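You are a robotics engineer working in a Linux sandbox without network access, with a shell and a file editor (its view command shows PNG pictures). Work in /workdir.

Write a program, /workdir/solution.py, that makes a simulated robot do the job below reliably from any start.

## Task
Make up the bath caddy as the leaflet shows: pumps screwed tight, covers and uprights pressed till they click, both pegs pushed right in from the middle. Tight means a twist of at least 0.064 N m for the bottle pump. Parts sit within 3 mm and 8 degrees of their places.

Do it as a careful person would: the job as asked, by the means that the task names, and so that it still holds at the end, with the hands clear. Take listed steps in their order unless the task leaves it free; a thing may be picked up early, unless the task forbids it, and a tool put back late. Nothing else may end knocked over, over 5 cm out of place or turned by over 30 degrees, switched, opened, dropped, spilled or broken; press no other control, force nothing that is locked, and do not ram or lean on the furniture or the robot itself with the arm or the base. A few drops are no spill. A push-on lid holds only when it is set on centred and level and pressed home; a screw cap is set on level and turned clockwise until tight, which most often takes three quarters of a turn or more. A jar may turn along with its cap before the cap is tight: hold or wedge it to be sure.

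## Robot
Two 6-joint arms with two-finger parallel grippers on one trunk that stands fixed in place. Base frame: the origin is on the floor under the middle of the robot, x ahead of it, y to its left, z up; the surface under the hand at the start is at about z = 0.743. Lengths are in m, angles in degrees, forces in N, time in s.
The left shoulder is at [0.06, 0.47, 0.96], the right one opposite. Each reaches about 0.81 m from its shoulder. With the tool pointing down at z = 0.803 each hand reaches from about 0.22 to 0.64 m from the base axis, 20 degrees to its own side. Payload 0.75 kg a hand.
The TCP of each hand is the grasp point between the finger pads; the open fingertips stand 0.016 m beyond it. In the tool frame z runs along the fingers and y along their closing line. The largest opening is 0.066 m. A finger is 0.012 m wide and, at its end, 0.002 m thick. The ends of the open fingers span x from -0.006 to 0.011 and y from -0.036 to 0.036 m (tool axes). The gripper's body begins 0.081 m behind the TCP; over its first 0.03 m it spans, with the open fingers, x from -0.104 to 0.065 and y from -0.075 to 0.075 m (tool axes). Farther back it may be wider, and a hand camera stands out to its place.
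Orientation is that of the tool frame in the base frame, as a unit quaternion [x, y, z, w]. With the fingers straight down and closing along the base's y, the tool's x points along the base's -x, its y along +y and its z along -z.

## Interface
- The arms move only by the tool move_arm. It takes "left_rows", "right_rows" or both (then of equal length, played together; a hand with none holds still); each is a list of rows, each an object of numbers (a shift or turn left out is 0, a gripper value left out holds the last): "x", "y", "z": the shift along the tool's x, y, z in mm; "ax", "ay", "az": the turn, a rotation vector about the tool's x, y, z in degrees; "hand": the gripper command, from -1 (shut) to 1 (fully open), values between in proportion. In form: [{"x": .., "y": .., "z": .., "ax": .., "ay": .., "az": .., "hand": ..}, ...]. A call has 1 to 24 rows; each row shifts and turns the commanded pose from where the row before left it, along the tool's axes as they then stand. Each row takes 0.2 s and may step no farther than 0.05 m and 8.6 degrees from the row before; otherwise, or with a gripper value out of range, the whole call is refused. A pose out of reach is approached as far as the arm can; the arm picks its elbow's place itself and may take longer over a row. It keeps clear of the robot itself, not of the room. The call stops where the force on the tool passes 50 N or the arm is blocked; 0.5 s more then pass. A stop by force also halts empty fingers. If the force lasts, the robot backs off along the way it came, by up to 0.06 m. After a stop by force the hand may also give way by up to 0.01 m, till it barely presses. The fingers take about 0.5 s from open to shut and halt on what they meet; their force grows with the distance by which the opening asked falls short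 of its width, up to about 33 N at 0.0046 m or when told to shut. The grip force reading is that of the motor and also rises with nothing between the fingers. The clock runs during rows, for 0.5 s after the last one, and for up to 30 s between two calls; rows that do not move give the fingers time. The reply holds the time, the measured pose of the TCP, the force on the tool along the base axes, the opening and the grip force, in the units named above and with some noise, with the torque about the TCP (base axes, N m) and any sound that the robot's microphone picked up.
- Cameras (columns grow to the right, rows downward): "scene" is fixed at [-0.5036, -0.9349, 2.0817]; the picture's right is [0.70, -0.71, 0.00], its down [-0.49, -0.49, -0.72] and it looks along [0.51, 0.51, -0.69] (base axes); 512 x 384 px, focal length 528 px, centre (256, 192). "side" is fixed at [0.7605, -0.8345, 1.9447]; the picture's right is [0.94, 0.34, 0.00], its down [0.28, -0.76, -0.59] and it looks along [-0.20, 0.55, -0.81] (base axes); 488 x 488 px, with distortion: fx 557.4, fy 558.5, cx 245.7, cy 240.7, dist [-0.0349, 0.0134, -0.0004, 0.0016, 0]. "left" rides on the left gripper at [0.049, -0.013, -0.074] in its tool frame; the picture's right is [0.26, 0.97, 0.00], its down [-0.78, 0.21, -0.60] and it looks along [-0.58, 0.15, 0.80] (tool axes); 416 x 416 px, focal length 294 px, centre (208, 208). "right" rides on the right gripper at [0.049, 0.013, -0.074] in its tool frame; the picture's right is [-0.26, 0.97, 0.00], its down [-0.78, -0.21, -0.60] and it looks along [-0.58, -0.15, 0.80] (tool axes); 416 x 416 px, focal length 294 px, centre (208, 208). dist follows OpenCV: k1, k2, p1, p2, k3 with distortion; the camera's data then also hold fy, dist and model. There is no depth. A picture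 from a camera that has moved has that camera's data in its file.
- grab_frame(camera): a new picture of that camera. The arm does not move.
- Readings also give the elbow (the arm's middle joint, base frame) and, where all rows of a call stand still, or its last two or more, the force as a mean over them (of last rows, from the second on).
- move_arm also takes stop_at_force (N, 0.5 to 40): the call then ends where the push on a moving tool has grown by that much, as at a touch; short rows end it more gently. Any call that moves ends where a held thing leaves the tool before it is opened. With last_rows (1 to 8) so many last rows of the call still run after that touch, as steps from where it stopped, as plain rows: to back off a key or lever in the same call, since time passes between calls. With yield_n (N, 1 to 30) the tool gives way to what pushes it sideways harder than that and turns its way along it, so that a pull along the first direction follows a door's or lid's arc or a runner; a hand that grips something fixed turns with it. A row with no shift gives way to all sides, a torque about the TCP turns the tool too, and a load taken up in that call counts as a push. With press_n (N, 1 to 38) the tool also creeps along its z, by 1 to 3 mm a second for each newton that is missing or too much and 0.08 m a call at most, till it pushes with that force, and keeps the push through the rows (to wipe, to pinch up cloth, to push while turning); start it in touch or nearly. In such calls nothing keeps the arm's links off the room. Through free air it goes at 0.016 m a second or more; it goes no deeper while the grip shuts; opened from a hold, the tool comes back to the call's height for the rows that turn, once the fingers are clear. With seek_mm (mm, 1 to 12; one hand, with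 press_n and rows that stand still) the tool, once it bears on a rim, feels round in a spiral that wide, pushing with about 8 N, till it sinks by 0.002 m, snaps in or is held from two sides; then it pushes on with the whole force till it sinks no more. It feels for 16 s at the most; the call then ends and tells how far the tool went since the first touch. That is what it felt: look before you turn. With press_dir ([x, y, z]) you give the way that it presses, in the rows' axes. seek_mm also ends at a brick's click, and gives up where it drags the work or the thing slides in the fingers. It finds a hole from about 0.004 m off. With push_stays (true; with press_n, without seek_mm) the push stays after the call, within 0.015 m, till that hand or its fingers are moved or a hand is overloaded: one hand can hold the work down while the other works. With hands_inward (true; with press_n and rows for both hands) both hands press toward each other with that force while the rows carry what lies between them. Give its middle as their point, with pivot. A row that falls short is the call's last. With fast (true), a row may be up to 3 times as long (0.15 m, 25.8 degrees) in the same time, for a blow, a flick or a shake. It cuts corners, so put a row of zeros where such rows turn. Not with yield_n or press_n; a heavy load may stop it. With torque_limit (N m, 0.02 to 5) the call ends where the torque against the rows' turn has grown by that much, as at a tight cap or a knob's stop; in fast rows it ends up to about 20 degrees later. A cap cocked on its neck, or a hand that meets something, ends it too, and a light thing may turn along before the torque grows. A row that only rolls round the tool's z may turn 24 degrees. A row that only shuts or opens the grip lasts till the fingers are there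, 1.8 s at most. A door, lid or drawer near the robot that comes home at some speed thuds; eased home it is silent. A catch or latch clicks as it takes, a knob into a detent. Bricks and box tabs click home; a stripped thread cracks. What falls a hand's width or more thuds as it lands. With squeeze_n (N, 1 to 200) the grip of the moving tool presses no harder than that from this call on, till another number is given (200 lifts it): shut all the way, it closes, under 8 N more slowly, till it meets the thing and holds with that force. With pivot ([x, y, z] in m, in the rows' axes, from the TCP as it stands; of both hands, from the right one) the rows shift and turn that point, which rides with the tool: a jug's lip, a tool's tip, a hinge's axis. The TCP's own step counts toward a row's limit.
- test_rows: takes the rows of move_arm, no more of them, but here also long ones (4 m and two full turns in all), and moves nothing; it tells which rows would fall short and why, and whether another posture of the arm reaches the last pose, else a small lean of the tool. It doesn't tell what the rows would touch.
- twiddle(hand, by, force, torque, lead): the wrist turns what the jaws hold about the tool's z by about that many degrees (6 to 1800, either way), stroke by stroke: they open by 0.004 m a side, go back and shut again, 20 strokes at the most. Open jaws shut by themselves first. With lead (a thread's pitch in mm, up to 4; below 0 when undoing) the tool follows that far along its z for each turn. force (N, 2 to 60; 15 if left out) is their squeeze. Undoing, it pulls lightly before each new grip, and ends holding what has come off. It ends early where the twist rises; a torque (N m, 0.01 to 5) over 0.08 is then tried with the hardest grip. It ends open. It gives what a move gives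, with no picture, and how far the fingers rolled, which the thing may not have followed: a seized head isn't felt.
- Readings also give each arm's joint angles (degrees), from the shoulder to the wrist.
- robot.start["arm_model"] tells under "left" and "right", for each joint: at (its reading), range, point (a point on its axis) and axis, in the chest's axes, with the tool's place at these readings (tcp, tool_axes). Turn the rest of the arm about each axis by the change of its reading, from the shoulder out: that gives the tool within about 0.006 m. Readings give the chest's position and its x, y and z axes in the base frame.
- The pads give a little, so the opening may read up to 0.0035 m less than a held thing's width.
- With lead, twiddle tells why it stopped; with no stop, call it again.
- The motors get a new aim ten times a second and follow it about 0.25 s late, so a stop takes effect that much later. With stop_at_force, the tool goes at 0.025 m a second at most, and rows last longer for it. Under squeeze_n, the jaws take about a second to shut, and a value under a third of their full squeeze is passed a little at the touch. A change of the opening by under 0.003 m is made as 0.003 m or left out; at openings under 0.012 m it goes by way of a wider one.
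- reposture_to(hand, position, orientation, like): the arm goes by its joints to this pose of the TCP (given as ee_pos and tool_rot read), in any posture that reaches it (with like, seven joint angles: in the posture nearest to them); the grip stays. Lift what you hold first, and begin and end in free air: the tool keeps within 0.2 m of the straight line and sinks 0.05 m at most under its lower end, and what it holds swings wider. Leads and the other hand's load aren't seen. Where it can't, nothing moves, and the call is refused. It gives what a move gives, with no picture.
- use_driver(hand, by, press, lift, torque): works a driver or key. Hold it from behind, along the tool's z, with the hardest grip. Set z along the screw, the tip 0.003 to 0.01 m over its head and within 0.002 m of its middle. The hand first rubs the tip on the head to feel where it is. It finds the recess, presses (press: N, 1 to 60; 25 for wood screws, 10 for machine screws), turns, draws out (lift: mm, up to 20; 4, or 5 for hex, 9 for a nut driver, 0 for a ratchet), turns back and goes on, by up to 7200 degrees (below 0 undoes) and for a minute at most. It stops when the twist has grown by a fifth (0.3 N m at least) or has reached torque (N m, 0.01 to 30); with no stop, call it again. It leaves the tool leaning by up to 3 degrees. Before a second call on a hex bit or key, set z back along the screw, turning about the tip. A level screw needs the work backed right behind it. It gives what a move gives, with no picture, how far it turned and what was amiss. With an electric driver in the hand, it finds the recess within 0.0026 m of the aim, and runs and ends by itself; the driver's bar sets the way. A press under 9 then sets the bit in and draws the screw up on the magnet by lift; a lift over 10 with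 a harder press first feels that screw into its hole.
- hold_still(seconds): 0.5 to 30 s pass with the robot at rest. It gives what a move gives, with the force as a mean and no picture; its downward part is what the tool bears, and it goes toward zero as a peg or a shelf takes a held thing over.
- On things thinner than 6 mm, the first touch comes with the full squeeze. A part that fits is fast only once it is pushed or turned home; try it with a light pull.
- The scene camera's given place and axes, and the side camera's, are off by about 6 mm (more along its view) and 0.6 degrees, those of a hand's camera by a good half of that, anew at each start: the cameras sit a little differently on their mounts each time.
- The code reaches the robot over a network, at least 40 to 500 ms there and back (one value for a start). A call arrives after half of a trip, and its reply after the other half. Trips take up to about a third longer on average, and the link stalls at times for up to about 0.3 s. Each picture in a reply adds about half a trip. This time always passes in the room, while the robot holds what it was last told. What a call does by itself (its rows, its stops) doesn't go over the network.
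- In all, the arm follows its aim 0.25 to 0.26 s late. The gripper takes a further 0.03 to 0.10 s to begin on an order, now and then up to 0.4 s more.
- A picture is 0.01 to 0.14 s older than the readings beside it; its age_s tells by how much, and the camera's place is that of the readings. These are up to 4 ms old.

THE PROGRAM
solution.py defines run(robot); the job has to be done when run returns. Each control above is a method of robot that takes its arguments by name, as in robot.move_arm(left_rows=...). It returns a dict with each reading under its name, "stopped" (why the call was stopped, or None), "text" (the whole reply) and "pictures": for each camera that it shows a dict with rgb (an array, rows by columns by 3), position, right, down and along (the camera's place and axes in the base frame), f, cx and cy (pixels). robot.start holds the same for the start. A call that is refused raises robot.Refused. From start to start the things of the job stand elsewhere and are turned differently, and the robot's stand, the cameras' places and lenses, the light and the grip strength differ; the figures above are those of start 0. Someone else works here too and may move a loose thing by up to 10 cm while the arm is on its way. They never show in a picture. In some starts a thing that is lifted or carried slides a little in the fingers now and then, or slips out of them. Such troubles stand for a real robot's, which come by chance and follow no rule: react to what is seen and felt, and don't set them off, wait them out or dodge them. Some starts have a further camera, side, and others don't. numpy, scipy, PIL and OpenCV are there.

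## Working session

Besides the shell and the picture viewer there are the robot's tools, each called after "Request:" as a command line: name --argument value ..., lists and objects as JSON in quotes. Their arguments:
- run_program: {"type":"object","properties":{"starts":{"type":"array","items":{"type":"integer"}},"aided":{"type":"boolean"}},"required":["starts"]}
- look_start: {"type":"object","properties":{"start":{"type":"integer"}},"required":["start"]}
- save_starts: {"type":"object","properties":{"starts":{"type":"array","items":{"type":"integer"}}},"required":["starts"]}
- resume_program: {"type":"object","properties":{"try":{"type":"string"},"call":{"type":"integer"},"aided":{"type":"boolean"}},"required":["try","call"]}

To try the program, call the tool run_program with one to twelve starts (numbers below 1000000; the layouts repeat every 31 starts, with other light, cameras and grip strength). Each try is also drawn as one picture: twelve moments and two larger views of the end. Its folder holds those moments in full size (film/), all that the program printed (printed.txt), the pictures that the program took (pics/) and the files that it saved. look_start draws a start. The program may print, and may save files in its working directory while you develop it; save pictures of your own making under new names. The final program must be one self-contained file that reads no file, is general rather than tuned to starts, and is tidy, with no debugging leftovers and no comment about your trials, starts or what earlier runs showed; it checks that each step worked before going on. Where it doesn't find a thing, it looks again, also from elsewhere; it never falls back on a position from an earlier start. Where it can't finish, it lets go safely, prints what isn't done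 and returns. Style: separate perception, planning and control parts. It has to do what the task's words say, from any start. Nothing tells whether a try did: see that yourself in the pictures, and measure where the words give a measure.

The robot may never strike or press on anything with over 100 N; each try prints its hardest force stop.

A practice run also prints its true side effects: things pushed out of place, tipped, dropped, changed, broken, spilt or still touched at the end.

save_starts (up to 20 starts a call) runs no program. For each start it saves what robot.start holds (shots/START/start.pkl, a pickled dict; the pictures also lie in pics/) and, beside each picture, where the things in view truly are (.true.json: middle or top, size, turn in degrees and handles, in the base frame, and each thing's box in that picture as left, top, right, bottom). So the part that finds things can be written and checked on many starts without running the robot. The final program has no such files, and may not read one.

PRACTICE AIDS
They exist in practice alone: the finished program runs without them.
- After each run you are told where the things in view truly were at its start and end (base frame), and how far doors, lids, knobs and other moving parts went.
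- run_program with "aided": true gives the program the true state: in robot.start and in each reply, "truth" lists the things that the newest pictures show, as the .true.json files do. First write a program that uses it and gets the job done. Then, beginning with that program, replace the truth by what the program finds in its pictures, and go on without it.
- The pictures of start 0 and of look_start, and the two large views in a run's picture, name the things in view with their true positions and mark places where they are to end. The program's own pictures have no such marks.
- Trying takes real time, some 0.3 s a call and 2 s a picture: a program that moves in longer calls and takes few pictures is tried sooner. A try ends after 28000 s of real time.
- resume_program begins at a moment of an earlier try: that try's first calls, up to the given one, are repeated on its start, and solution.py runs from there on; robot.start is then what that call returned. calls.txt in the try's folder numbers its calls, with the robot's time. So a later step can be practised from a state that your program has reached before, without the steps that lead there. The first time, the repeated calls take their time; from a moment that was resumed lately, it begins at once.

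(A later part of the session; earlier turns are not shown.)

```bash
cd /workdir && cat src/35_parts.py
```

```text
# ======================================================================================================
# The kit, drawn in millimetres at its nominal size; each part's z points up as it sits in the caddy
# ======================================================================================================

@dataclass(eq=False)
class Rest:
    """A way in which a thing can lie or stand."""
    attitude: np.ndarray = field(default_factory=shift)
    period: float = 360     # it looks the same again after this turn about the vertical; 0 if it is round
    lift: float = 0         # height of its lowest point over the table
    hidden: float = 0       # height up to which a rack may hide it
    firm: bool = True       # whether a flat face fixes its height and tilt


@dataclass(eq=False)
class Pinch:
    """A place where the fingers can take a thing."""
    point: tuple
    axis: str               # the thing's axis along which the fingers close
    width: float
    cost: float = 0.0
    spin: float = 0.0       # turn of that axis about the thing's z
    sunk: bool = False      # whether the fingers reach it through pockets


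@dataclass(eq=False)
class Kind:
    """A sort of thing: how it looks, how it can lie and how it is held."""
    name: str
    shape: Shape
    colours: tuple
    period: float           # it is the same again after this turn about its z; 0 if it is round
    rests: tuple
    pinches: tuple = ()
    squeeze: float = 200


@dataclass(eq=False)
class Thing:
    kind: Kind
    pose: np.ndarray
    rest: Rest = None
    score: float = 0.0      # how well the pictures last bore it out
    place: "Place" = None   # where it sits, once it is part of the caddy

    @property
    def shape(self):
        return self.kind.shape

    @property
    def middle(self):
        return carry(self.pose, self.shape.middle)

    @property
    def corners(self):
        return carry(self.pose, self.shape.corners)

    def distance(self, points):
        return self.shape.distance(carry(inverse(self.pose), points))


def alike(kind, pose):
    """The poses in which a thing fills the same space in the same way."""
    return pose @ turn("z", np.arange(0, 360, kind.period or 15))


def solid(name, *solids, pose=np.eye(4)):
    """A thing that is known by its outline alone."""
    return Thing(Kind(name, Shape(solids, pitch=500), (), 360, ()), pose)


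def base_kind():
    rims = [rim(0, 0, 49.8, 9.5, 26)]
    for s in (-1, 1):
        rims += [rim(108 * s, 0, 13, 27, 26), rim(0, 38 * s, 51.8, 29.7, 26)]
        rims += [rim(62 * s, 38 * t, 43.8, 43.8, 26) for t in (-1, 1)]
    shape = Shape([block(256.3, 140.3, (0, 28))], rims, 6)
    return Kind("base", shape, ("wood",), 360, (Rest(period=180),), (Pinch((0, 0, 19), "y", 46.3, sunk=True),))


def pump_rack_kind():
    holes = [rim(x, 0, 9.5, 9.5, 66) for _, x in SLOTS["pump rack"]]
    shape = Shape([block(250.5, 36.2, (0, 66))], holes, 6)
    return Kind("pump rack", shape, ("wood", "brown", "orange"), 180, (Rest(period=180),))


def token_rack_kind():
    slots = [rim(-85, 0, 14.5, 28.4, 25.5), rim(-20, 0, 14.5, 28.4, 25.5), rim(65, 0, 52, 12.4, 25.5)]
    shape = Shape([block(230.3, 52.2, (0, 25.7))], slots, 6)
    return Kind("token rack", shape, ("wood", "brown", "orange"), 360, (Rest(),))


def token_kind():
    shape = Shape([np.vstack([block(48, 8, (0, 58)), block(2, 8, (58, 69.7))])], pitch=3)
    rests = (Rest(period=180, lift=4, hidden=28, firm=False), Rest(turn("x", 90)))
    pinches = (Pinch((0, 0, 52), "y", 8), Pinch((0, 0, 44), "x", 48, 1.0), Pinch((0, 5, 44), "x", 48, 1.6))
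    return Kind("token", shape, ("orange", "yellow", "brown", "red", "wood"), 180, rests, pinches)


def soap_kind(colour):
    rests = (Rest(period=180), Rest(turn("x", 90), 180), Rest(turn("y", 90), 180))
    pinches = (Pinch((0, 0, 44), "y", 28), Pinch((0, 0, 44), "x", 49.8, 0.4))
    return Kind(f"{colour} soap", Shape([block(49.8, 28, (0, 59.4))]), (colour,), 180, rests, pinches, 18)


def bottle_kind(colour):
    shape = Shape([block(41, 41, (0, 65.7)), drum(31.5, 65.7, 73.7), drum(18.4, 73.7, 87.8)], [circle(12.2, 87.8)])
    pinches = (Pinch((0, 0, 52), "y", 42), Pinch((0, 0, 60), "y", 42, 0.5),
               *(Pinch((0, 0, 83), "y", 18.4, 2.0, spin) for spin in range(0, 90, 15)))
    return Kind(f"{colour} bottle", shape, (colour,), 90, (Rest(period=90), Rest(turn("x", 90))), pinches, 18)


def pump_kind():
    shape = Shape([drum(4.2, 0, 59), drum(26.4, 59, 76.2), drum(8.2, 76.2, 83), drum(16, 83, 97.2)], pitch=3)
    rests = (Rest(period=0, lift=6.5, hidden=66, firm=False), Rest(turn("y", 91), firm=False),
             Rest(turn("y", 104), firm=False))
    pinches = (Pinch((0, 0, 68.5), "y", 26), Pinch((0, 0, 72), "y", 26, 0.4),
               *(Pinch((0, 0, z), "y", 4.2, 4.5 - z / 20) for z in (8, 25, 42)))
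    return Kind("pump", shape, ("white",), 0, rests, pinches, 18)


def cover_kind():
    rests = (Rest(period=0), Rest(turn("y", 90), 180))
    pinches = tuple(Pinch((0, 0, z), "y", 38.2, cost) for z, cost in ((36, 0), (24, 0.4), (11, 1.5)))
    return Kind("cover", Shape([drum(38.6, 0, 50.4)]), ("white",), 0, rests, pinches, 11)


def upright_kind():
    hole = [np.c_[np.full(4, 5.8 * s), rim(0, 163.6, 9.5, 9.3, 0)[::s, :2]] for s in (-1, 1)]
    shape = Shape([block(11.7, 26.1, (0, 22)), block(15.8, 34.2, (22, 147)), block(11.6, 24.2, (147, 176.5))], hole, 3)
    rests = (Rest(turn("y", 90)), Rest(period=180, hidden=28, firm=False), Rest(turn("x", 90)))
    pinches = (*(Pinch((0, 0, z), "y", 34, abs(z - 110) / 50) for z in (35, 62, 90, 115, 137)),
               *(Pinch((0, 0, z), "x", 16, (130 - z) / 50) for z in (35, 65, 100, 130)),
               Pinch((0, 0, 10), "y", 26, 3), Pinch((0, 0, 165), "y", 24, 2))
    return Kind("upright", shape, ("wood",), 180, rests, pinches)


def handle_kind():
    slots = [rim(108 * s, 0, 13.4, 25.2, 11.8) for s in (-1, 1)]
    pinches = tuple(Pinch((x, 0, 6.5), "y", 38, abs(x) / 30) for x in (0, -25, 25))
    return Kind("handle", Shape([block(260, 38, (0, 11.8))], slots, 5), ("brown",), 180, (Rest(period=180),), pinches)


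def peg_kind():
    shank = np.vstack([block((0, 18.3), 8.1, (0, 8)), block((18.3, 24.9), 4.1, (0, 4))])
    shape = Shape([block((-21.8, 0), 13.9, (0, 16.2)), shank], pitch=2)
    rests = (Rest(), Rest(turn("x", 90)), Rest(turn("x", -90)), Rest(turn("x", 180)))
    return Kind("peg", shape, ("red",), 360, rests, (Pinch((-14, 0, 11), "y", 14), Pinch((-12, 0, 8), "z", 16.2)))


SLOTS = {"pump rack": [("pump", 65.2 * i) for i in (-1.5, -0.5, 0.5, 1.5)],
         "token rack": [("upright", -85), ("upright", -20), ("token", 65)]}
KINDS = {kind.name: kind for kind in (
    base_kind(), pump_rack_kind(), token_rack_kind(), handle_kind(),
    *map(bottle_kind, ("yellow", "green", "pink", "blue")), *map(soap_kind, ("black", "orange")),
    upright_kind(), token_kind(), peg_kind(), cover_kind(), pump_kind())}
COUNT = {"upright": 2, "peg": 2, "pump": 4, "cover": 4}


@dataclass(eq=False)
class Place:
    """Where the leaflet puts a part: x runs along the base to the right, y to its back."""
    part: str
    position: tuple
    gates: tuple            # heights over the landing at which the part has to enter something on its way down
    host: str = "base"      # what it goes into or onto
    fastening: str = ""
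    spin: float = 0
    proud: float = 0        # how much higher it lands than it sits once it is screwed or pressed home
    short: float = 0        # how far back along its own x it lands, to be slid home from there

    def __str__(self):
        x, y, _ = np.sign(self.position).astype(int)
        return " ".join(filter(None, [("", "back", "front")[y], ("", "right", "left")[x], self.part]))

    @property
    def slack(self):
        """How far, along its own axes, the part may be short of its seat for its fastening to take it home."""
        return np.array([-20, 0, 0] if self.short else [0, 0, 6.5 * bool(self.fastening)]) * MM

    def seat(self, scale):
        return shift(*np.array(self.position) * MM * scale) @ turn("z", self.spin)

    def rise(self, scale):
        """From how high over its landing the part comes straight down."""
        return (max(self.gates, default=18) * scale + 18) * MM


BOTTLE_POCKETS = {"blue": (-62, 38), "pink": (62, 38), "green": (-62, -38), "yellow": (62, -38)}
LEAFLET = (
    [Place("token", (0, 0, 6.3), (22,))],
    [Place("black soap", (0, -38, 6.3), (22,)), Place("orange soap", (0, 38, 6.3), (22,))],
    [Place(f"{colour} bottle", (*pocket, 6.3), (22,)) for colour, pocket in BOTTLE_POCKETS.items()],
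    [Place("pump", (*pocket, 21), (67, 8), "bottle", "screw", proud=6) for pocket in BOTTLE_POCKETS.values()],
    [Place("cover", (*pocket, 74.2), (43, 22), "bottle", "press", proud=0.8) for pocket in BOTTLE_POCKETS.values()],
    [Place("upright", (108 * s, 0, 6), (21,), "base", "press", proud=1) for s in (-1, 1)],
    [Place("handle", (0, 0, 153), (30,), "upright")],
    [Place("peg", (102.2 * s, 0, 164.8), (), "upright", "squeeze", spin=90 - 90 * s, short=31) for s in (-1, 1)],
)


def finger_solids(opening):
    """The two fingers in the tool frame (mm), for an opening in metres."""
    sections = [block(x, y, (z, z)) for x, y, z in (
        ((-1.5, 8.5), (0, 1.2), 16.6), ((-17, 16.5), (3.5, 19.5), -24), ((-26, 29), (5.5, 26), -44),
        ((-29, 29), (5.5, 26), -56), ((-22, 22), (5.5, 26), -73))]
    pieces = [np.vstack(pair) + [0, opening / MM / 2, 0] for pair in zip(sections, sections[1:])]
    return [piece * [1, s, 1] for piece in pieces for s in (-1, 1)]
```

```bash
cd /workdir && tools/lg 035_start19 940 1001; tools/lg 035_start19 283 365
```

```text
940 caddy 0.77 179 [0.3 -0.3 -0.1 -0 -0.1 0.1]
940 host [0 0 -0]
940 inspect 0.85 [0.8 0.5] [-0.2 -0.4 -0.7]
940 ===== front right cover cpu 88 real 1728
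940 MOVE cover left 13 via cost 0.11 6.27 at [323.8 382.9 763] tilt 0.00 q [-20 14 139 0 27 140]
945 sight cover 0.90 [1.2 0]
946 down [-0.6 0.9 -0.5 0.4 -0 0.4] op 66.1 63.8
947 shut [-2.8 1 -1.9 0.2 0.4 0.3] op 39.2 39.8
948 lift [0.6 -1 20 -0.3 0 -0.2]
951 load 0.87 [1.8 0.5 0.6 0 0.6 0.4] op 39.2
954 load 0.83 [-0.4 -0.1 0.5 -0 0.9 -0] op 39.2
955 put [1 0.6 -1.4 0.2 0.2 0.3]
959 MOVE cover left 7 final cost 0.68 2.99 at [413.2 414.8 763] tilt 45.0 q [14 40 105 -41 68 -32]
961 sight cover 0.89 [5.4 0.3]
962 down [1.3 1.3 1 0 0 0.2] op 64.1 63.8
964 shut [1 -1.3 0.8 -0.1 -0.3 -0.2] op 38.4 39.8
965 lift [-0.3 -0.6 18.9 -0.1 -0.1 -0.1]
968 load 0.86 [-0.3 0.2 1 -0.1 -0.5 0.1] op 38.4
971 load 0.81 [-0.2 0 -0.1 -0 0.4 0] op 38.4
971 unshown 11
980 caddy 0.63 667 [0.2 -0.1 -0.5 -0.2 0 -0.1]
980 host [-0.2 0.7 -0]
980 watch 0.76 [-0.8 0.6 1 -0.2 -0.8 0.1] foot [2 -0.3 -0.1 -0.2 -0.8 0.1]
984 over [-0.6 -0.8 2 -0.3 -0.1 -0.2]
985 gate 44.8 [-0.5 -0.3 35.1 -0.1 0.1 0.1]
987 over [-0.3 0.2 -0.8 0.3 0.3 0.1]
988 gate 22.9 [-0.8 0.2 13.1 -0.1 -0 -0.1]
989 bottom [-0.6 -3.3 4.5 -1.1 0.1 0.1]
993 unshown 0
993 inspect False [0 0] [-0 0 6]
1000 caddy 0.53 412 [-0.4 0.1 -0.2 0.3 0 0.3]
1000 host [-1.1 -0.1 0]
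1000 inspect more 0.20 [1.6 8.1] [-1.6 -3.8 7]
1000 TROUBLE the cover is not where it was put
283 caddy 0.67 128 [0 0.5 0.1 0 0 0]
283 inspect 0.82 [1 0.4] [0.3 0.5 0.9]
283 ===== front right yellow bottle cpu 18 real 378
283 MOVE yellow bottle left 2 final cost 0.15 0.86 at [588 418.9 788.6] tilt 15.0 q [-9 37 86 11 44 143]
286 sight yellow bottle 0.90 [1.7 0.4]
287 down [-1 -1.3 -1.2 -0.1 0.2 0.4] op 65.8 66.0
289 shut [1.1 -0.9 -0.2 -0.2 -0.3 -0.3] op 42.8 43.8
290 lift [1.2 -0.5 20 -0.1 -0.1 0.1]
293 load 0.88 [0.5 0.2 1 0.1 0.2 -0.2] op 42.8
296 load 0.88 [-0.4 0.1 -0 0.2 -0.1 -0.2] op 42.8
296 unshown 48
305 caddy 0.71 347 [-0.9 0.1 0.6 0.1 0 -0.1]
305 watch 0.78 [-0.4 -1.8 0.6 0.2 0.1 0.5] foot [-0.1 2.1 -0.7 0.3 -0.1 -0.4]
307 over [-0.3 -0.3 -0.1 0.1 -0 -0]
308 gate 22.9 [0.5 -1 20.2 -0.4 -0 -0]
310 rubbed
311 gate 22.9 [-0.5 -0.9 20.4 -0.5 -0.1 -0.2]
317 TROUBLE the right arm has no clear way
321 load 0.90 [0.2 0.7 -0.1 -0.3 0.3 -0.3] op 42.8
322 put [0.8 0 0 -0.1 -0.1 0.4]
343 MOVE yellow bottle left 2 final cost 0.87 1.58 at [364.2 185.6 788.6] tilt 15.0 q [-51 30 100 17 56 61]
346 sight yellow bottle 0.89 [1.3 0.6]
347 down [0.5 -0 -0.4 -0.3 -0.1 0.4] op 65.8 66.0
348 shut [0.5 -0 -0.4 -0.3 -0.1 0.4] op 43.1 43.8
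349 lift [-0 -0.4 19.8 0.1 0.1 0]
352 load 0.89 [-0.4 0.2 1.1 0.1 0.3 0.1] op 43.1
355 load 0.75 [-0.7 -0.2 1.8 -0.2 0.4 -0.1] op 43.1
355 unshown 47
363 caddy 0.69 350 [-1.4 -0.3 -0.3 -0 0.2 -0.1]
363 watch 0.81 [0.9 -1.6 1.5 -0.1 3.8 1.4] foot [4.9 1.8 -1.1 0.3 -3.7 -1.4]
363 TROUBLE the left arm does not reach
```

```bash
cd /workdir && cat src/54_grasps.py
```

```text
# ======================================================================================================
# Planning: grasps, and moves by way of the table
# ======================================================================================================

PAD = np.array([3.5, 0, 8]) * MM        # the spot between the pads where a thing is held
FINGERTIP = 16.6 * MM
CLOSING = {"x": turn("z", 90), "y": np.eye(4), "z": turn("x", 90)}
SPARES = (24, 15, 9, 5)                 # millimetres by which the fingers may open wider than a thing
TABLE_RISE = 0.05


@dataclass(eq=False)
class Hold:
    """A way for a hand to meet a thing at some pose."""
    hand: str
    grasp: int              # holds with the same hand and grasp have the thing the same way in the fingers
    tool: np.ndarray
    posture: np.ndarray
    above: np.ndarray       # the posture from which the tool comes straight down
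    width: float
    cost: float
    opening: float = None   # how wide the fingers can open there, once that has been worked out

    @property
    def rise(self):
        return forward(self.hand, self.above)[2, 3] - self.tool[2, 3]


def leaning(frame, leans):
    """Tool poses that close along the frame's y, come down its z or lean from it, and face either way."""
    return np.array([frame @ turn("y", lean) @ TOOL_DOWN @ turn("z", flip) for lean in leans for flip in (0, 180)])


@functools.cache
def grasps(kind, scale):
    """The tool's poses on a thing, with the width held and a cost for each."""
    rows = []
    for pinch, shallow in itertools.product(kind.pinches, (0, 1)):
        frame = shift(*np.array(pinch.point) * MM * scale) @ turn("z", pinch.spin) @ CLOSING[pinch.axis]
        leans = range(-60, 61, 15) if pinch.sunk else range(0, 360 if kind.period == 360 else 181, 15)
        width = pinch.width * MM * scale
        rows += [(tool, width, pinch.cost + 0.6 * shallow)
                 for tool in leaning(frame, leans) @ shift(*-PAD - shallow * 4 * MM * UP)
                 if pinch.sunk or kind.shape.distance(carry(tool, gripper_points(width + 2 * MM))).min() > 0]
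    return tuple(np.array(column) for column in zip(*rows))


def reachable(tools, names, widths, costs, rise, least_margin=1.0):
    """The holds at those of the tool poses that an arm can come down on from rise higher."""
    costs = costs + 0.5 * (angle_between(tools[:, :3, 2], -UP) / 45) ** 2 + 4 * np.abs(tools[:, 2, 1])
    costs = costs + np.clip(-tools[:, 2, 0], 0, 1)          # the camera sees little from the lower side
    found = []
    for hand in HANDS:
        low, _, high = postures = posture(hand, shift(z=[[0], [rise / 2], [rise]]) @ tools)
        margin, sweep = joint_margin(postures).min(0), np.abs(high - low).max(1)
        total = costs + np.clip(1 - margin / 10, 0, 1) + sweep / 100 + np.abs(low[:, 3]) / 400
        found += [Hold(hand, names[i], tools[i], low[i], high[i], widths[i], total[i])
                  for i in np.flatnonzero((margin > least_margin) & (sweep < 57 - 2 * least_margin))]
    return found


def grasps_at(world, kind, pose):
    """The tool poses, from above, on a thing at a pose, with the number, width and cost of each one's grasp."""
    tools, widths, costs = grasps(kind, world.scale)
    poses = alike(kind, pose)
    slopes = np.einsum("pk,gkj->pgj", poses[:, 2, :3], tools[:, :3, :3])
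    p, g = np.nonzero((np.abs(slopes[..., 1]) < 0.6) & (slopes[..., 2] < 0.05))
    return poses[p] @ tools[g], g, widths[g], costs[g]


def holds(world, kind, pose, rise):
    """All the ways in which the hands reach a thing at a pose, whatever may be in the way."""
    return reachable(*grasps_at(world, kind, pose), rise)


def skewed_holds(world, thing, rise):
    """Holds that meet a thing askew, so that it has to turn into line as the fingers shut."""
    tools, names, widths, costs = grasps_at(world, thing.kind, thing.pose)
    found = []
    for lean, spin in itertools.product(range(-30, 31, 10), range(-45, 46, 15)):
        skew = about(PAD, turn("z", spin) @ turn("x", lean))
        slant = angle_between(skew[:3, 1], [0, 1, 0])
        needed = (widths + 16 * MM * np.sin(np.radians(slant))) / np.cos(np.radians(slant))
        fit = needed < FULL_OPENING - 5 * MM
        found += reachable(tools[fit] @ skew, names[fit], needed[fit], costs[fit] + 1 + slant / 5, rise)
    found = sorted(found, key=lambda hold: hold.cost)[:3000]
    return [hold for hold in found if thing.distance(carry(hold.tool, gripper_points(hold.width + 4 * MM))).min() > 0]


def vet(world, found, obstacles, spares=SPARES):
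    """Choose how wide the fingers open at each hold, and add to its cost what the lack of room is worth."""
    for hand in {hold.hand for hold in found}:
        group = [hold for hold in found if hold.hand == hand]
        postures, widths = np.array([hold.posture for hold in group]), np.array([hold.width for hold in group])
        rooms, openings = np.full(len(group), -np.inf), widths.copy()
        index = np.arange(len(group))
        for spare in spares:
            index = index[rooms[index] < spare / 2 + 1]
            if len(index):
                trial = np.minimum(widths[index] + spare * MM, FULL_OPENING)
                gaps = clearance(world, hand, postures[index], gripper_points(trial), obstacles + [TRUNK]) / MM
                openings[index] = np.where(gaps > rooms[index] + 0.1, trial, openings[index])
                rooms[index] = np.maximum(rooms[index], np.minimum(gaps, spare / 2 + 1))
                index = index[gaps > -25]
        shut_rooms = clearance(world, hand, postures, gripper_points(widths), obstacles) / MM
        for hold, room, shut_room, opening in zip(group, rooms, shut_rooms, openings):
            hold.opening, room = opening, min(room, 2 * shut_room)
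            hold.cost += (max(8 - room, 0) / 4) ** 2 if room > 0.3 else np.inf


def best_of_each_grasp(world, found, obstacles):
    """For each hand and grasp the cheapest of the holds that has room."""
    waiting, best = sorted(found, key=lambda hold: hold.cost), {}
    while waiting:
        vet(world, waiting[:150], obstacles)
        for hold in waiting[:150]:
            best[hold.hand, hold.grasp] = min(best.get((hold.hand, hold.grasp), hold), hold, key=lambda hold: hold.cost)
        bound = min(hold.cost for hold in best.values()) + 9
        waiting = [hold for hold in waiting[150:] if hold.cost <= min(bound, best.get((hold.hand, hold.grasp), hold).cost)]
    return [hold for hold in best.values() if hold.cost < np.inf]


def best_pair(takes, leaves):
    """The cheapest way to take a thing and leave it with the same grasp: its cost and the two holds."""
    cheapest = {(hold.hand, hold.grasp): hold for hold in sorted(takes, key=lambda hold: -hold.cost)}
    pairs = ((cheapest.get((leave.hand, leave.grasp)), leave) for leave in leaves)
    return min(((take.cost + leave.cost, take, leave) for take, leave in pairs if take),
               key=lambda pair: pair[0], default=(np.inf, None, None))


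@dataclass
class Move:
    """The first leg of the cheapest way to bring a thing somewhere."""
    thing: Thing
    take: Hold
    destination: np.ndarray
    cost: float
    final: bool


def best_chain(world, thing, chains, bound=np.inf):
    """The best of some chains of stations, each with a cost of its own; holds are vetted only when they lead."""
    queue = sorted((cost, i) for i, (cost, _) in enumerate(chains))
    while queue and queue[0][0] < bound:
        estimate, i = heapq.heappop(queue)
        own_cost, stations = chains[i]
        legs = [best_pair(*pair) for pair in zip(stations, stations[1:])]
        cost = own_cost + sum(leg[0] for leg in legs)
        if cost <= estimate + 0.3:
            unvetted = {hold: None for leg in legs for hold in leg[1:] if hold.opening is None}
            if not unvetted:
                _, take, leave = legs[0]
                destination = leave.tool @ inverse(grasps(thing.kind, world.scale)[0][leave.grasp])
                return Move(thing, take, destination, cost, len(legs) == 1)
            vet(world, list(unvetted), world.others(thing))
        heapq.heappush(queue, (cost, i))
    return None


def free_poses(world, thing, rests, count, reserved=()):
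    """Random poses on the mat, within easy reach, that leave a thing well clear of all else."""
    rng, tries = world.rng, 25 * count
    attitudes = np.array([resting_pose(thing.kind, rest, world.scale) for rest in rests])
    spots = np.c_[rng.uniform(0.26, 0.7, tries), rng.uniform(-0.6, 0.6, tries), np.full(tries, world.table)]
    poses = shift(*spots.T) @ turn("z", rng.uniform(0, 360, tries)) @ attitudes[rng.integers(len(rests), size=tries)]
    poses = poses[reach_to(spots) < 0.69]
    points = carry(poses, thing.shape.skin[::len(thing.shape.skin) // 50])
    obstacles = [*world.others(thing), *reserved, FAR_SIDE]
    gaps = np.minimum(distance_to(obstacles, points, 0.04), -world.mat.distance(points)).min(1)
    return poses[gaps > 0.028][:count]


def table_rests(kind):
    """The ways in which a thing may safely be left on the table."""
    return [rest for rest in kind.rests if not rest.hidden][:1 if kind.name in ("pump", "upright") else 3]


def pick_rise(thing):
    """How far a thing is lifted straight up, to come out of any rack."""
    return 0.08 if thing.kind.name in ("pump", "upright") and thing.pose[2, 2] > 0.7 else TABLE_RISE


def least_cost(found):
    return min((hold.cost for hold in found), default=np.inf)


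def takes_of(world, thing, skewed=False):
    """The holds by which a thing can be picked up; those that have failed on it cost more."""
    rise = pick_rise(thing)
    found = skewed_holds(world, thing, rise) if skewed else holds(world, thing.kind, thing.pose, rise)
    for hold in found:
        hold.cost += 0.7 * world.failures[thing.kind, hold.hand, hold.grasp]
    return best_of_each_grasp(world, found, world.others(thing))


def plan_move(world, thing, takes, goal, rise):
    """A move of a thing to the goal, or to a spot on the table from which a new grasp gets it there."""
    leaves = best_of_each_grasp(world, holds(world, thing.kind, goal, rise), world.others(thing))
    direct = best_chain(world, thing, [(0, (takes, leaves))])
    bound = direct.cost if direct else np.inf
    if 3.5 + least_cost(takes) + least_cost(leaves) >= bound:
        return direct
    stops = [(np.linalg.norm(pose[:3, 3] - thing.middle), holds(world, thing.kind, pose, TABLE_RISE))
             for pose in free_poses(world, thing, table_rests(thing.kind), 150)]
    once = [(3 + way, (takes, stop, leaves)) for way, stop in stops]
    twice = [(6 + way, (takes, stop, then, leaves)) for (way, stop), (_, then) in itertools.permutations(stops[:35], 2)]
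    return best_chain(world, thing, once, bound) or direct or best_chain(world, thing, twice)


def plan_clearing(world, thing, reserved):
    """A move of a thing to a free spot nearby, away from the reserved things."""
    takes = takes_of(world, thing) or takes_of(world, thing, skewed=True)
    rests = [thing.rest] if thing.rest in table_rests(thing.kind) else table_rests(thing.kind)
    chains = [(4 * np.linalg.norm(pose[:3, 3] - thing.middle), (takes, holds(world, thing.kind, pose, TABLE_RISE)))
              for pose in free_poses(world, thing, rests, 150, reserved)]
    return best_chain(world, thing, chains)


def in_the_way(world, thing, found):
    """The loose things that keep the fingers from the best of some holds on a thing, and the room that it needs."""
    loose = [other for other in world.loose if other is not thing]
    found = best_of_each_grasp(world, found, world.others(thing, *loose))
    if not found:
        return [], []
    hold = min(found, key=lambda hold: hold.cost)
    points = carry(hold.tool, gripper_points(hold.opening))
    room = solid("room", np.vstack([points, points * [1, 1, 0]]) / MM)
    return [other for other in loose if other.distance(points).min() < MM], [room]


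def best_hold(world, candidates, obstacles, spares):
    """The cheapest of some holds once they are vetted."""
    waiting, vetted = sorted(candidates, key=lambda hold: hold.cost), []
    while waiting and waiting[0].cost < least_cost(vetted):
        vet(world, waiting[:50], obstacles, spares)
        vetted, waiting = vetted + waiting[:50], waiting[50:]
    if least_cost(vetted) == np.inf:
        raise Trouble("the hand does not get there")
    return min(vetted, key=lambda hold: hold.cost)


def plain_holds(tools, width, rise, costs=0.0, hands=HANDS):
    found = reachable(tools, np.zeros(len(tools)), np.full(len(tools), width), costs, rise, -2.0)
    return [hold for hold in found if hold.hand in hands]


def plan_leave(world, arm, poses, rise):
    """A hold at which an arm leaves its load, just as it sits in the fingers, at the nearest of some poses."""
    thing = arm.load
    tools = np.reshape([alike(thing.kind, pose) for pose in poses], (-1, 4, 4)) @ inverse(arm.load_pose)
    ways = np.linalg.norm(tools[:, :3, 3] - thing.middle, axis=1)
    return best_hold(world, plain_holds(tools, arm.opening + MM, rise, 4 * ways, [arm.hand]), world.others(thing), SPARES)


def plan_unloading(world, arm):
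    """A pose on the table at which an arm can leave its load: flat if the grasp allows, else nearly so."""
    flat = [rest.attitude for rest in arm.load.kind.rests if not rest.hidden]
    tipped = [turn("y", lean) @ TOOL_DOWN @ arm.load_pose for lean in (-45, 45)]
    for attitudes, lift in itertools.product((flat[:1], flat, tipped), (0, 6, 14)):
        poses = free_poses(world, arm.load, [Rest(attitude, lift=lift) for attitude in attitudes], 100)
        with contextlib.suppress(Trouble):
            return plan_leave(world, arm, poses, TABLE_RISE).tool @ arm.load_pose
    raise Trouble(f"there is no room to put the {arm.load.kind.name} down")


def plan_press(world, thing):
    """A hold at which the fingertips stand on the middle of a thing's top."""
    top = thing.pose @ shift(z=thing.shape.corners[:, 2].max())
    tools = np.vstack([leaning(frame, range(-50, 51, 10)) for frame in alike(thing.kind, top)])
    lower_edge = PAD[0] - 5 * MM * np.clip(tools[:, 2, 0] / 0.15, -1, 1)
    width = 15 * MM if thing.kind.name == "cover" else 11 * MM
    return best_hold(world, plain_holds(tools @ shift(-lower_edge, 0, -FINGERTIP), width, 0.035), world.others(thing), (1,))


def plan_squeeze(world, peg):
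    """A hold at which the fingers close on a peg's head and the far side of its tenon, over the peg's point."""
    seat, size = world.seat(peg.place), MM * world.scale
    gap = max(0.0, -(inverse(seat) @ peg.pose)[0, 3])
    middle = min(-5.1 * size - min(gap, 3 * MM) / 2, 28 * MM - gap - 21.8 * size)
    tools = leaning(seat @ shift(middle, 0, 10 * size) @ CLOSING["x"], range(-60, 61, 10)) @ shift(-PAD[0], 0, -FINGERTIP)
    tools = shift(z=5 * MM * np.abs(tools[:, 2, 0])) @ tools
    width = 2 * (middle + gap + 21.8 * size)
    return best_hold(world, plain_holds(tools, width, 0.035), world.others(*world.caddy), (16,))


def plan_stroke(world, pump):
    """A hold on a pump's collar from straight above, and how far the wrist can then turn clockwise."""
    hand = nearer_hand(pump.middle)
    tool = shift(*carry(pump.pose, [0, 0, 61 * MM * world.scale]) + FINGERTIP * UP) @ TOOL_DOWN
    tools = tool @ turn("z", np.arange(-160, 161, 10) - np.nan_to_num(posture(hand, tool)[5]))
    width, spare = 26 * MM * world.scale, 16
    clear = clearance(world, hand, posture(hand, tools), gripper_points(width + spare * MM),
                      world.others(*world.caddy)) > 0.004
    stretches, _ = ndimage.label(clear)
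    longest = np.flatnonzero(stretches == np.bincount(stretches, clear).argmax())
    hold = best_hold(world, plain_holds(tools[longest[:1]], width, 0.047, hands=[hand]), [], (spare,))
    return hold, 10.0 * (len(longest) - 1)


def stations_for_base(world):
    """Places for the base from which a hand can screw on every pump, best first, with the loose things in the way."""
    base = world.base
    x, y, spin = (grid.ravel() for grid in np.meshgrid(np.arange(0.3, 0.53, 0.008), np.arange(-0.2, 0.201, 0.008),
                                                       np.arange(-120, 121, 5)))
    poses = np.vstack([[base.pose], shift(x, y, world.table) @ turn("z", heading(base.pose[:, 0]) + spin)])
    necks = carry(poses, np.array([(*pocket, 0) for pocket in BOTTLE_POCKETS.values()]) * MM * world.scale)
    reach = reach_to(necks).max(1)
    overhang = world.mat.distance(carry(poses, base.shape.corners[::2])).max(1)
    costs = (np.r_[0, 2 + np.abs(spin) / 120] + 3 * np.linalg.norm(poses[:, :3, 3] - base.pose[:3, 3], axis=1)
             + 2 * poses[:, 0, 0] ** 2 + 6 * np.abs(poses[:, 1, 3]) + 12 * np.abs(poses[:, 0, 3] - 0.4)
             + 80 * np.clip(reach - 0.555, 0, 1) + 40 * np.clip(overhang + 0.01, 0, 1))
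    fit = (reach < 0.587) & (overhang < 0.025)
    poses, costs, others = poses[fit], costs[fit], world.others(base)
    half, to_base = base.shape.corners.max(0)[:2], inverse(poses)
    gaps = np.array([(np.abs(carry(to_base, carry(thing.pose, thing.shape.skin[::3]))[..., :2]) - half).max(-1).min(-1)
                     for thing in others])
    fixed = np.array([[thing in world.fixtures] for thing in others])
    costs += np.where(gaps < 0.01, np.where(fixed, np.inf, 2.5), np.clip(1 - gaps / 0.025, 0, 1)).sum(0)
    return [(poses[i], [thing for thing, gap in zip(others, gaps[:, i]) if gap < 0.01])
            for i in np.argsort(costs)[:1500] if costs[i] < np.inf]
```

```bash
cd /workdir && cat exp/harness.py; cat exp/state.py; ls runs/035_start19 | head -40; sed -n 985,995p runs/035_start19/calls.txt | cut -c1-200
```

```text
import time,os,traceback
np.set_printoptions(precision=1,suppress=True,linewidth=250)
MD=np.r_[[1000]*3,[57.3]*3]
class H: calls=0; t=0; log=None; world=None; shots=[]; troubles=0; t0=time.time()
class Quit(Exception): pass
def fmt(a):
    if isinstance(a,(float,np.floating)): return '%.2f'%a if abs(a)<10 else '%.1f'%a
    if isinstance(a,(tuple,list,np.ndarray)): return '['+' '.join(('%.1f'%x).replace('.0','') for x in np.ravel(a))+']'
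    return str(a)
def dev(*a):
    if H.log is None: H.log=open('log.txt','w')
    print(f'{H.calls} {H.t:.0f}s',*map(fmt,a),file=H.log,flush=True)
    if H.shots and H.world and H.shots[-1]['call']==H.calls: H.shots[-1]['after']=things_to(H.world.things)
    if a[0]=='TROUBLE':
        H.troubles+=1
        if H.troubles>CFG.get('troubles',25): raise Quit()
class Spy:
    def __init__(s,r): s.r=r; s.start=r.start; s.Refused=r.Refused
    def __getattr__(s,n):
        def f(**k):
            H.calls+=1; r=getattr(s.r,n)(**k); H.t=r.get('time',H.t)
            x=[l for l in r['text'].split('\n') if l and not l.startswith(('time','left','right','chest'))]
            if n!='grab_frame' and (x or r['stopped']): dev('   >>',' | '.join(x).replace('; the commanded pose is now the measured one','')[:200])
            return r
        return f
_look=Arm.look
def look_(s):
    v=_look(s); H.shots.append(dict(call=H.calls,hand=s.hand,motors=s.motors,opening=s.opening,before=things_to(H.world.things),load=H.world.things.index(s.load) if s.load else None)); v.call=H.calls; return v
Arm.look=look_
_cmd=Arm.command; H.ctl=[]
def cmd_(s,aims,pace,**k):
    e=dict(h=s.hand,a0=s.aim.copy(),m0=s.motors,aims=np.array(aims),bias=s.bias.copy(),fr=s.friction.copy(),pace=pace,who=[f.name for f in traceback.extract_stack(limit=5)][:-1],load=s.load.kind.name if s.load else '',call=H.calls)
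    _cmd(s,aims,pace,**k); H.ctl.append(dict(e,m=s.motors))
Arm.command=cmd_
def checkpoint(job,tag):
    dev('=====',tag,'cpu %.0f real %.0f'%(time.process_time(),time.time()-H.t0))
    world_to(job.world,f'cp{H.calls}.pkl',finished=[PLACES.index(p) for p in job.finished],ctl={h:(a.bias,a.friction) for h,a in job.arms.items()},calls=H.calls)
    if tag=='survey': world_to(job.world,'world.pkl',views=[[v.call for v in g] for g in getattr(job,'views',())]); dev(' '.join(f'{t.kind.name[:3]}{t.score*100:.0f}' for t in job.world.things),'k',job.world.scale,'lack',str([k for k in KINDS if job.world.lacking(KINDS[k])]))
    if str(tag) in CFG.get('stop',()): raise Quit()
def run(robot):
    robot=Spy(robot); cp=CFG.get('resume')
    H.world=w=world_from(cp) if cp else World(robot.start)
    if cp: H.calls=w.extra['calls']
    job=Job(robot,w)
    if cp:
        job.finished={PLACES[i] for i in w.extra['finished']}
        for h in w.extra.get('ctl',()): job.arms[h].bias,job.arms[h].friction=w.extra['ctl'][h]
    try:
        job.make_up_caddy(); checkpoint(job,'end'); job.persist(4,job.withdraw)
    except Quit: pass
    except Exception: print(traceback.format_exc()[-700:]); dev(traceback.format_exc())
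    finally: pickle.dump(H.shots,open('shots.pkl','wb')); pickle.dump(H.ctl,open('ctl.pkl','wb'))
    print('done',len(job.finished),'of 20; troubles',H.troubles,'cpu %.0f'%time.process_time())
def print(*a,**k):
    import builtins
    if not str(a[0]).startswith('Trying'): builtins.print(*a,**k)
import pickle
PLACES=[p for s in LEAFLET for p in s]
def things_to(ts): return [(t.kind.name,t.pose.copy(),t.kind.rests.index(t.rest) if t.rest in t.kind.rests else -1,PLACES.index(t.place) if t.place else None,t.score,None if t.kind.name in KINDS else t.shape.solids[0]) for t in ts]
def things_from(T): return [Thing(KINDS[n],p,KINDS[n].rests[r] if r>=0 else Rest(firm=False),sc,None if s is None else PLACES[s]) if c is None else solid(n,c/MM,pose=p) for n,p,r,s,sc,c in T]
def world_to(w,path,**extra):
    pickle.dump(dict(errors={h:w.calibration[h].errors for h in HANDS},mounts={h:w.calibration[h].given_mount for h in HANDS},mat=(w.mat.pose,w.mat.shape.solids[0]),table=w.table,scale=w.scale,mat_colours=w.mat_colours,things=things_to(w.things),**extra),open(path,'wb'))
def world_from(path):
    W=pickle.load(open(path,'rb')); w=World(pickle.load(open('/workdir/shots/0/start.pkl','rb')))
    w.calibration={h:Calibration(h,W['mounts'][h]) for h in HANDS}
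    w.scale=KINDS['base'].shape.corners[:,2].max()/.028; w.rescale(W['table']-w.table,W['scale']/w.scale)
    for h in HANDS: w.calibration[h].correct(W['errors'][h])
    w.things=things_from(W['things']); w.base=w.named('base')[0]
    w.mat=solid('mat',W['mat'][1]/MM,pose=W['mat'][0]); w.mat_colours=W.get('mat_colours'); w.extra=W
    return w
calls.txt
cp114.pkl
cp136.pkl
cp171.pkl
cp200.pkl
cp223.pkl
cp258.pkl
cp283.pkl
cp411.pkl
cp508.pkl
cp589.pkl
cp688.pkl
cp765.pkl
cp826.pkl
cp866.pkl
cp940.pkl
ctl.pkl
film
film.png
log.txt
pics
printed.txt
shots.pkl
solution.py
world.pkl
985 1941.1 s move_arm
986 1942.9 s move_arm
987 1943.7 s reposture_to
988 1946.1 s move_arm
989 1947.9 s move_arm
990 1949.3 s move_arm
991 1950.5 s move_arm
992 1952.8 s move_arm
993 1952.9 s grab_frame
994 1955.2 s move_arm
995 1956.0 s reposture_to
```

```bash
cd /workdir && cat exp/dev.py | head -120; cat exp/ov.py
```

```text
import sys,pickle,glob,time,os
for f in sorted(glob.glob('/workdir/src/*.py')): exec(compile(open(f).read(),f,'exec'))
np.set_printoptions(precision=2,suppress=True,linewidth=220)
def World0(mounts):
    w=World(pickle.load(open('/workdir/shots/0/start.pkl','rb'))); w.calibration={h:Calibration(h,mounts[h]) for h in HANDS}; return w
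def load(run):
    D=pickle.load(open(f'/workdir/runs/{run}/log.pkl','rb')); w=World0({e['hand']:e['mount'] for e in D['log']}); views=[]
    for e in D['log']:
        h=e['hand']; v=View(dict(rgb=e['rgb'],f=294.,cx=208,cy=208),h,e['motors'][h],e['opening'][h]).locate(w.calibration[h]); v.tag=e['tag']; views.append(v)
    return D['truth'],w,[v for v in views if v.tag not in('grip','own')]
def ortho(views,z,x0=.2,x1=.92,y0=-.7,y1=.7,res=.0015):
    nx,ny=int((x1-x0)/res),int((y1-y0)/res); S=[];W=[]
    for v in views:
        m=flatten(v,v.room,(x0,y0),(nx,ny),res,z,cv2.INTER_NEAREST)>0
        S.append(np.where(m[...,None],flatten(v,v.image,(x0,y0),(nx,ny),res,z),255)); W.append(m)
    S=np.sort(np.array(S),0); c=np.sum(W,0); out=np.take_along_axis(S,np.broadcast_to((c//2)[None,...,None],(1,ny,nx,3)),0)[0]
    return out.transpose(1,0,2)[::-1,::-1].copy(),lambda X:np.c_[ny-1-(X[:,1]-y0)/res,nx-1-(X[:,0]-x0)/res]
def draw(im,pr,things):
    for t in things:
        for c in t.shape.solids: cv2.polylines(im,[cv2.convexHull((pr(carry(t.pose,c))*16).astype('i4'))],True,(255,0,255),1,cv2.LINE_AA,4)
        if t.kind.name in('upright','cover'): cv2.circle(im,tuple(pr(carry(t.pose,[[0,0,t.shape.corners[:,2].max()]]))[0].astype(int).tolist()),3,(0,255,0),-1)
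def sheet(ims,c,f='/workdir/tmp/m.png'):
    ims=list(ims); ims+=[ims[0]*0]*(-len(ims)%c); cv2.imwrite(f,np.vstack([np.hstack(ims[i:i+c]) for i in range(0,len(ims),c)])[...,::-1])
def virt(v,p,half,size,up=UP):
    e=v.eye; z=unit(p-e); x=unit(np.cross(z,up)); Rv=np.array([x,np.cross(z,x),z]); f=size/2/half*np.linalg.norm(p-e)
    Kv=np.array([[f,0,size/2],[0,f,size/2],[0,0,1]]); K=np.array([[294,0,207.5],[0,294,207.5],[0,0,1]])
    im=cv2.warpPerspective(v.image,K@v.to_camera[:3,:3]@Rv.T@np.linalg.inv(Kv),(size,size),flags=cv2.INTER_CUBIC|cv2.WARP_INVERSE_MAP)
    def pr(X): Y=(X-e)@Rv.T@Kv.T; return Y[...,:2]/Y[...,2:]
    return im,pr
def compare(w,truth):
    pairs=[(t,min((a for a in w.things if all(p in t['name'] for p in a.kind.name.split()) and ('cover' in t['name'])==(a.kind.name=='cover')),key=lambda a:np.linalg.norm(a.middle-t['centre']),default=None)) for t in truth]
    ok=[(np.array(t['centre']),a.middle) for t,a in pairs if a and np.linalg.norm(a.middle-t['centre'])<.02]; A,B=map(np.array,zip(*ok))
    R=Rotation.align_vectors(A-A.mean(0),B-B.mean(0))[0]; s=''; E=[]
    for t,a in pairs:
        e=np.linalg.norm(R.apply(a.middle-B.mean(0))+A.mean(0)-t['centre'])*1000 if a else 999; E.append(e)
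        dt=abs(angle_between(a.pose[:3,2],UP)-t['tilt']) if a else 0
        if e>2.5 or dt>4: s+=f" !{t['name']} {e:.0f}mm {dt:.0f}deg"
    return f'off {(B-A).mean(0)*1000} med {np.median(E):.1f}'+s
PAL=np.uint8([(90,0,90),(0,110,110),(255,255,255),(0,0,0),(220,190,130),(110,60,20),(255,130,0),(255,0,0),(255,255,0),(0,200,0),(255,130,200),(0,0,255)])
exec(open('/workdir/exp/state.py').read())
MD=np.r_[[1000]*3,[57.3]*3]
class Run:
    def __init__(s,run):
        s.d=f'/workdir/runs/{run}'; s.w=world_from(s.d+'/world.pkl'); s.S={e['call']:e for e in pickle.load(open(s.d+'/shots.pkl','rb'))}
        fs=sorted((f for f in glob.glob(s.d+'/pics/*.png')),key=lambda f:int(os.path.basename(f).split('_')[0])); s.F=dict(zip(list(s.S)[::-1],fs[::-1]))
    def view(s,c):
        e=s.S[c]; v=View(dict(rgb=cv2.imread(s.F[c])[...,::-1],f=e.get('f',294.),cx=208,cy=208),e['hand'],e['motors'],e['opening']).locate(s.w.calibration[e['hand']]); return v.label(s.w.mat_colours[v.hand])
    def at(s,c,when='before'):
        e=s.S[c]; w=s.w; w.things=things_from(e.get(when,e['before'])); w.base=w.named('base')[0]; s.load=None if e['load'] is None else w.things[e['load']]; return s.view(c)
def overlay(v,things,z=2):
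    im=cv2.resize(v.image,None,fx=z,fy=z,interpolation=cv2.INTER_CUBIC)
    for e in find_edges([v],things,things,2):
        for p,h in zip(v.project(carry(e.thing.pose,e.thing.shape.points[e.index])),e.hits()): cv2.circle(im,tuple((((p+.5)*z-.5)*16).astype(int).tolist()),14,(0,255,0) if h>.5 else (255,0,255),-1,cv2.LINE_AA,4)
    return im
def survey_of(run):
    d=f'/workdir/runs/{run}'
    if os.path.exists(d+'/shots.pkl'):
        R=Run(run); return R.w,[R.view(c) for g in R.w.extra['views'] for c in g]
    _,_,views=load(run); w=world_from(d+'/world.pkl')
    return w,[v.locate(w.calibration[v.hand]).label(w.mat_colours[v.hand]) for v in views]
SURVEYS=[os.path.basename(d) for p in ('011','028','032') for d in sorted(glob.glob(f'/workdir/runs/{p}_start*'),key=lambda s:int(s.split('start')[1]))]
# ov.py RUN call[:a][:all|raw] ... [RUN2 ...] -> overlays
import sys
exec(open('/workdir/exp/dev.py').read())
ims=[]; Z=float(os.environ.get('Z',1.2))
for a in sys.argv[1:]:
    if 'start' in a: R=Run(a); continue
    p=a.split(':'); c=max(k for k in R.S if k<=int(p[0])); v=R.at(c,'after' if 'a' in p else 'before'); w=R.w
    th=w.things if 'all' in p else [] if 'raw' in p else w.caddy+([R.load] if R.load else [])
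    im=overlay(v,th,Z); cv2.putText(im,str(c),(5,20),0,.6,(255,255,0),2); ims.append(im)
sheet(ims,min(3,len(ims)) if len(ims)%4 else 4)
```

```bash
cd /workdir && export OMP_NUM_THREADS=1 && Z=1 python exp/ov.py 035_start19 971:a 974:a 977:a 980:a 993:a 996:raw 998:raw 1000:raw
```

```text
(no output)
```

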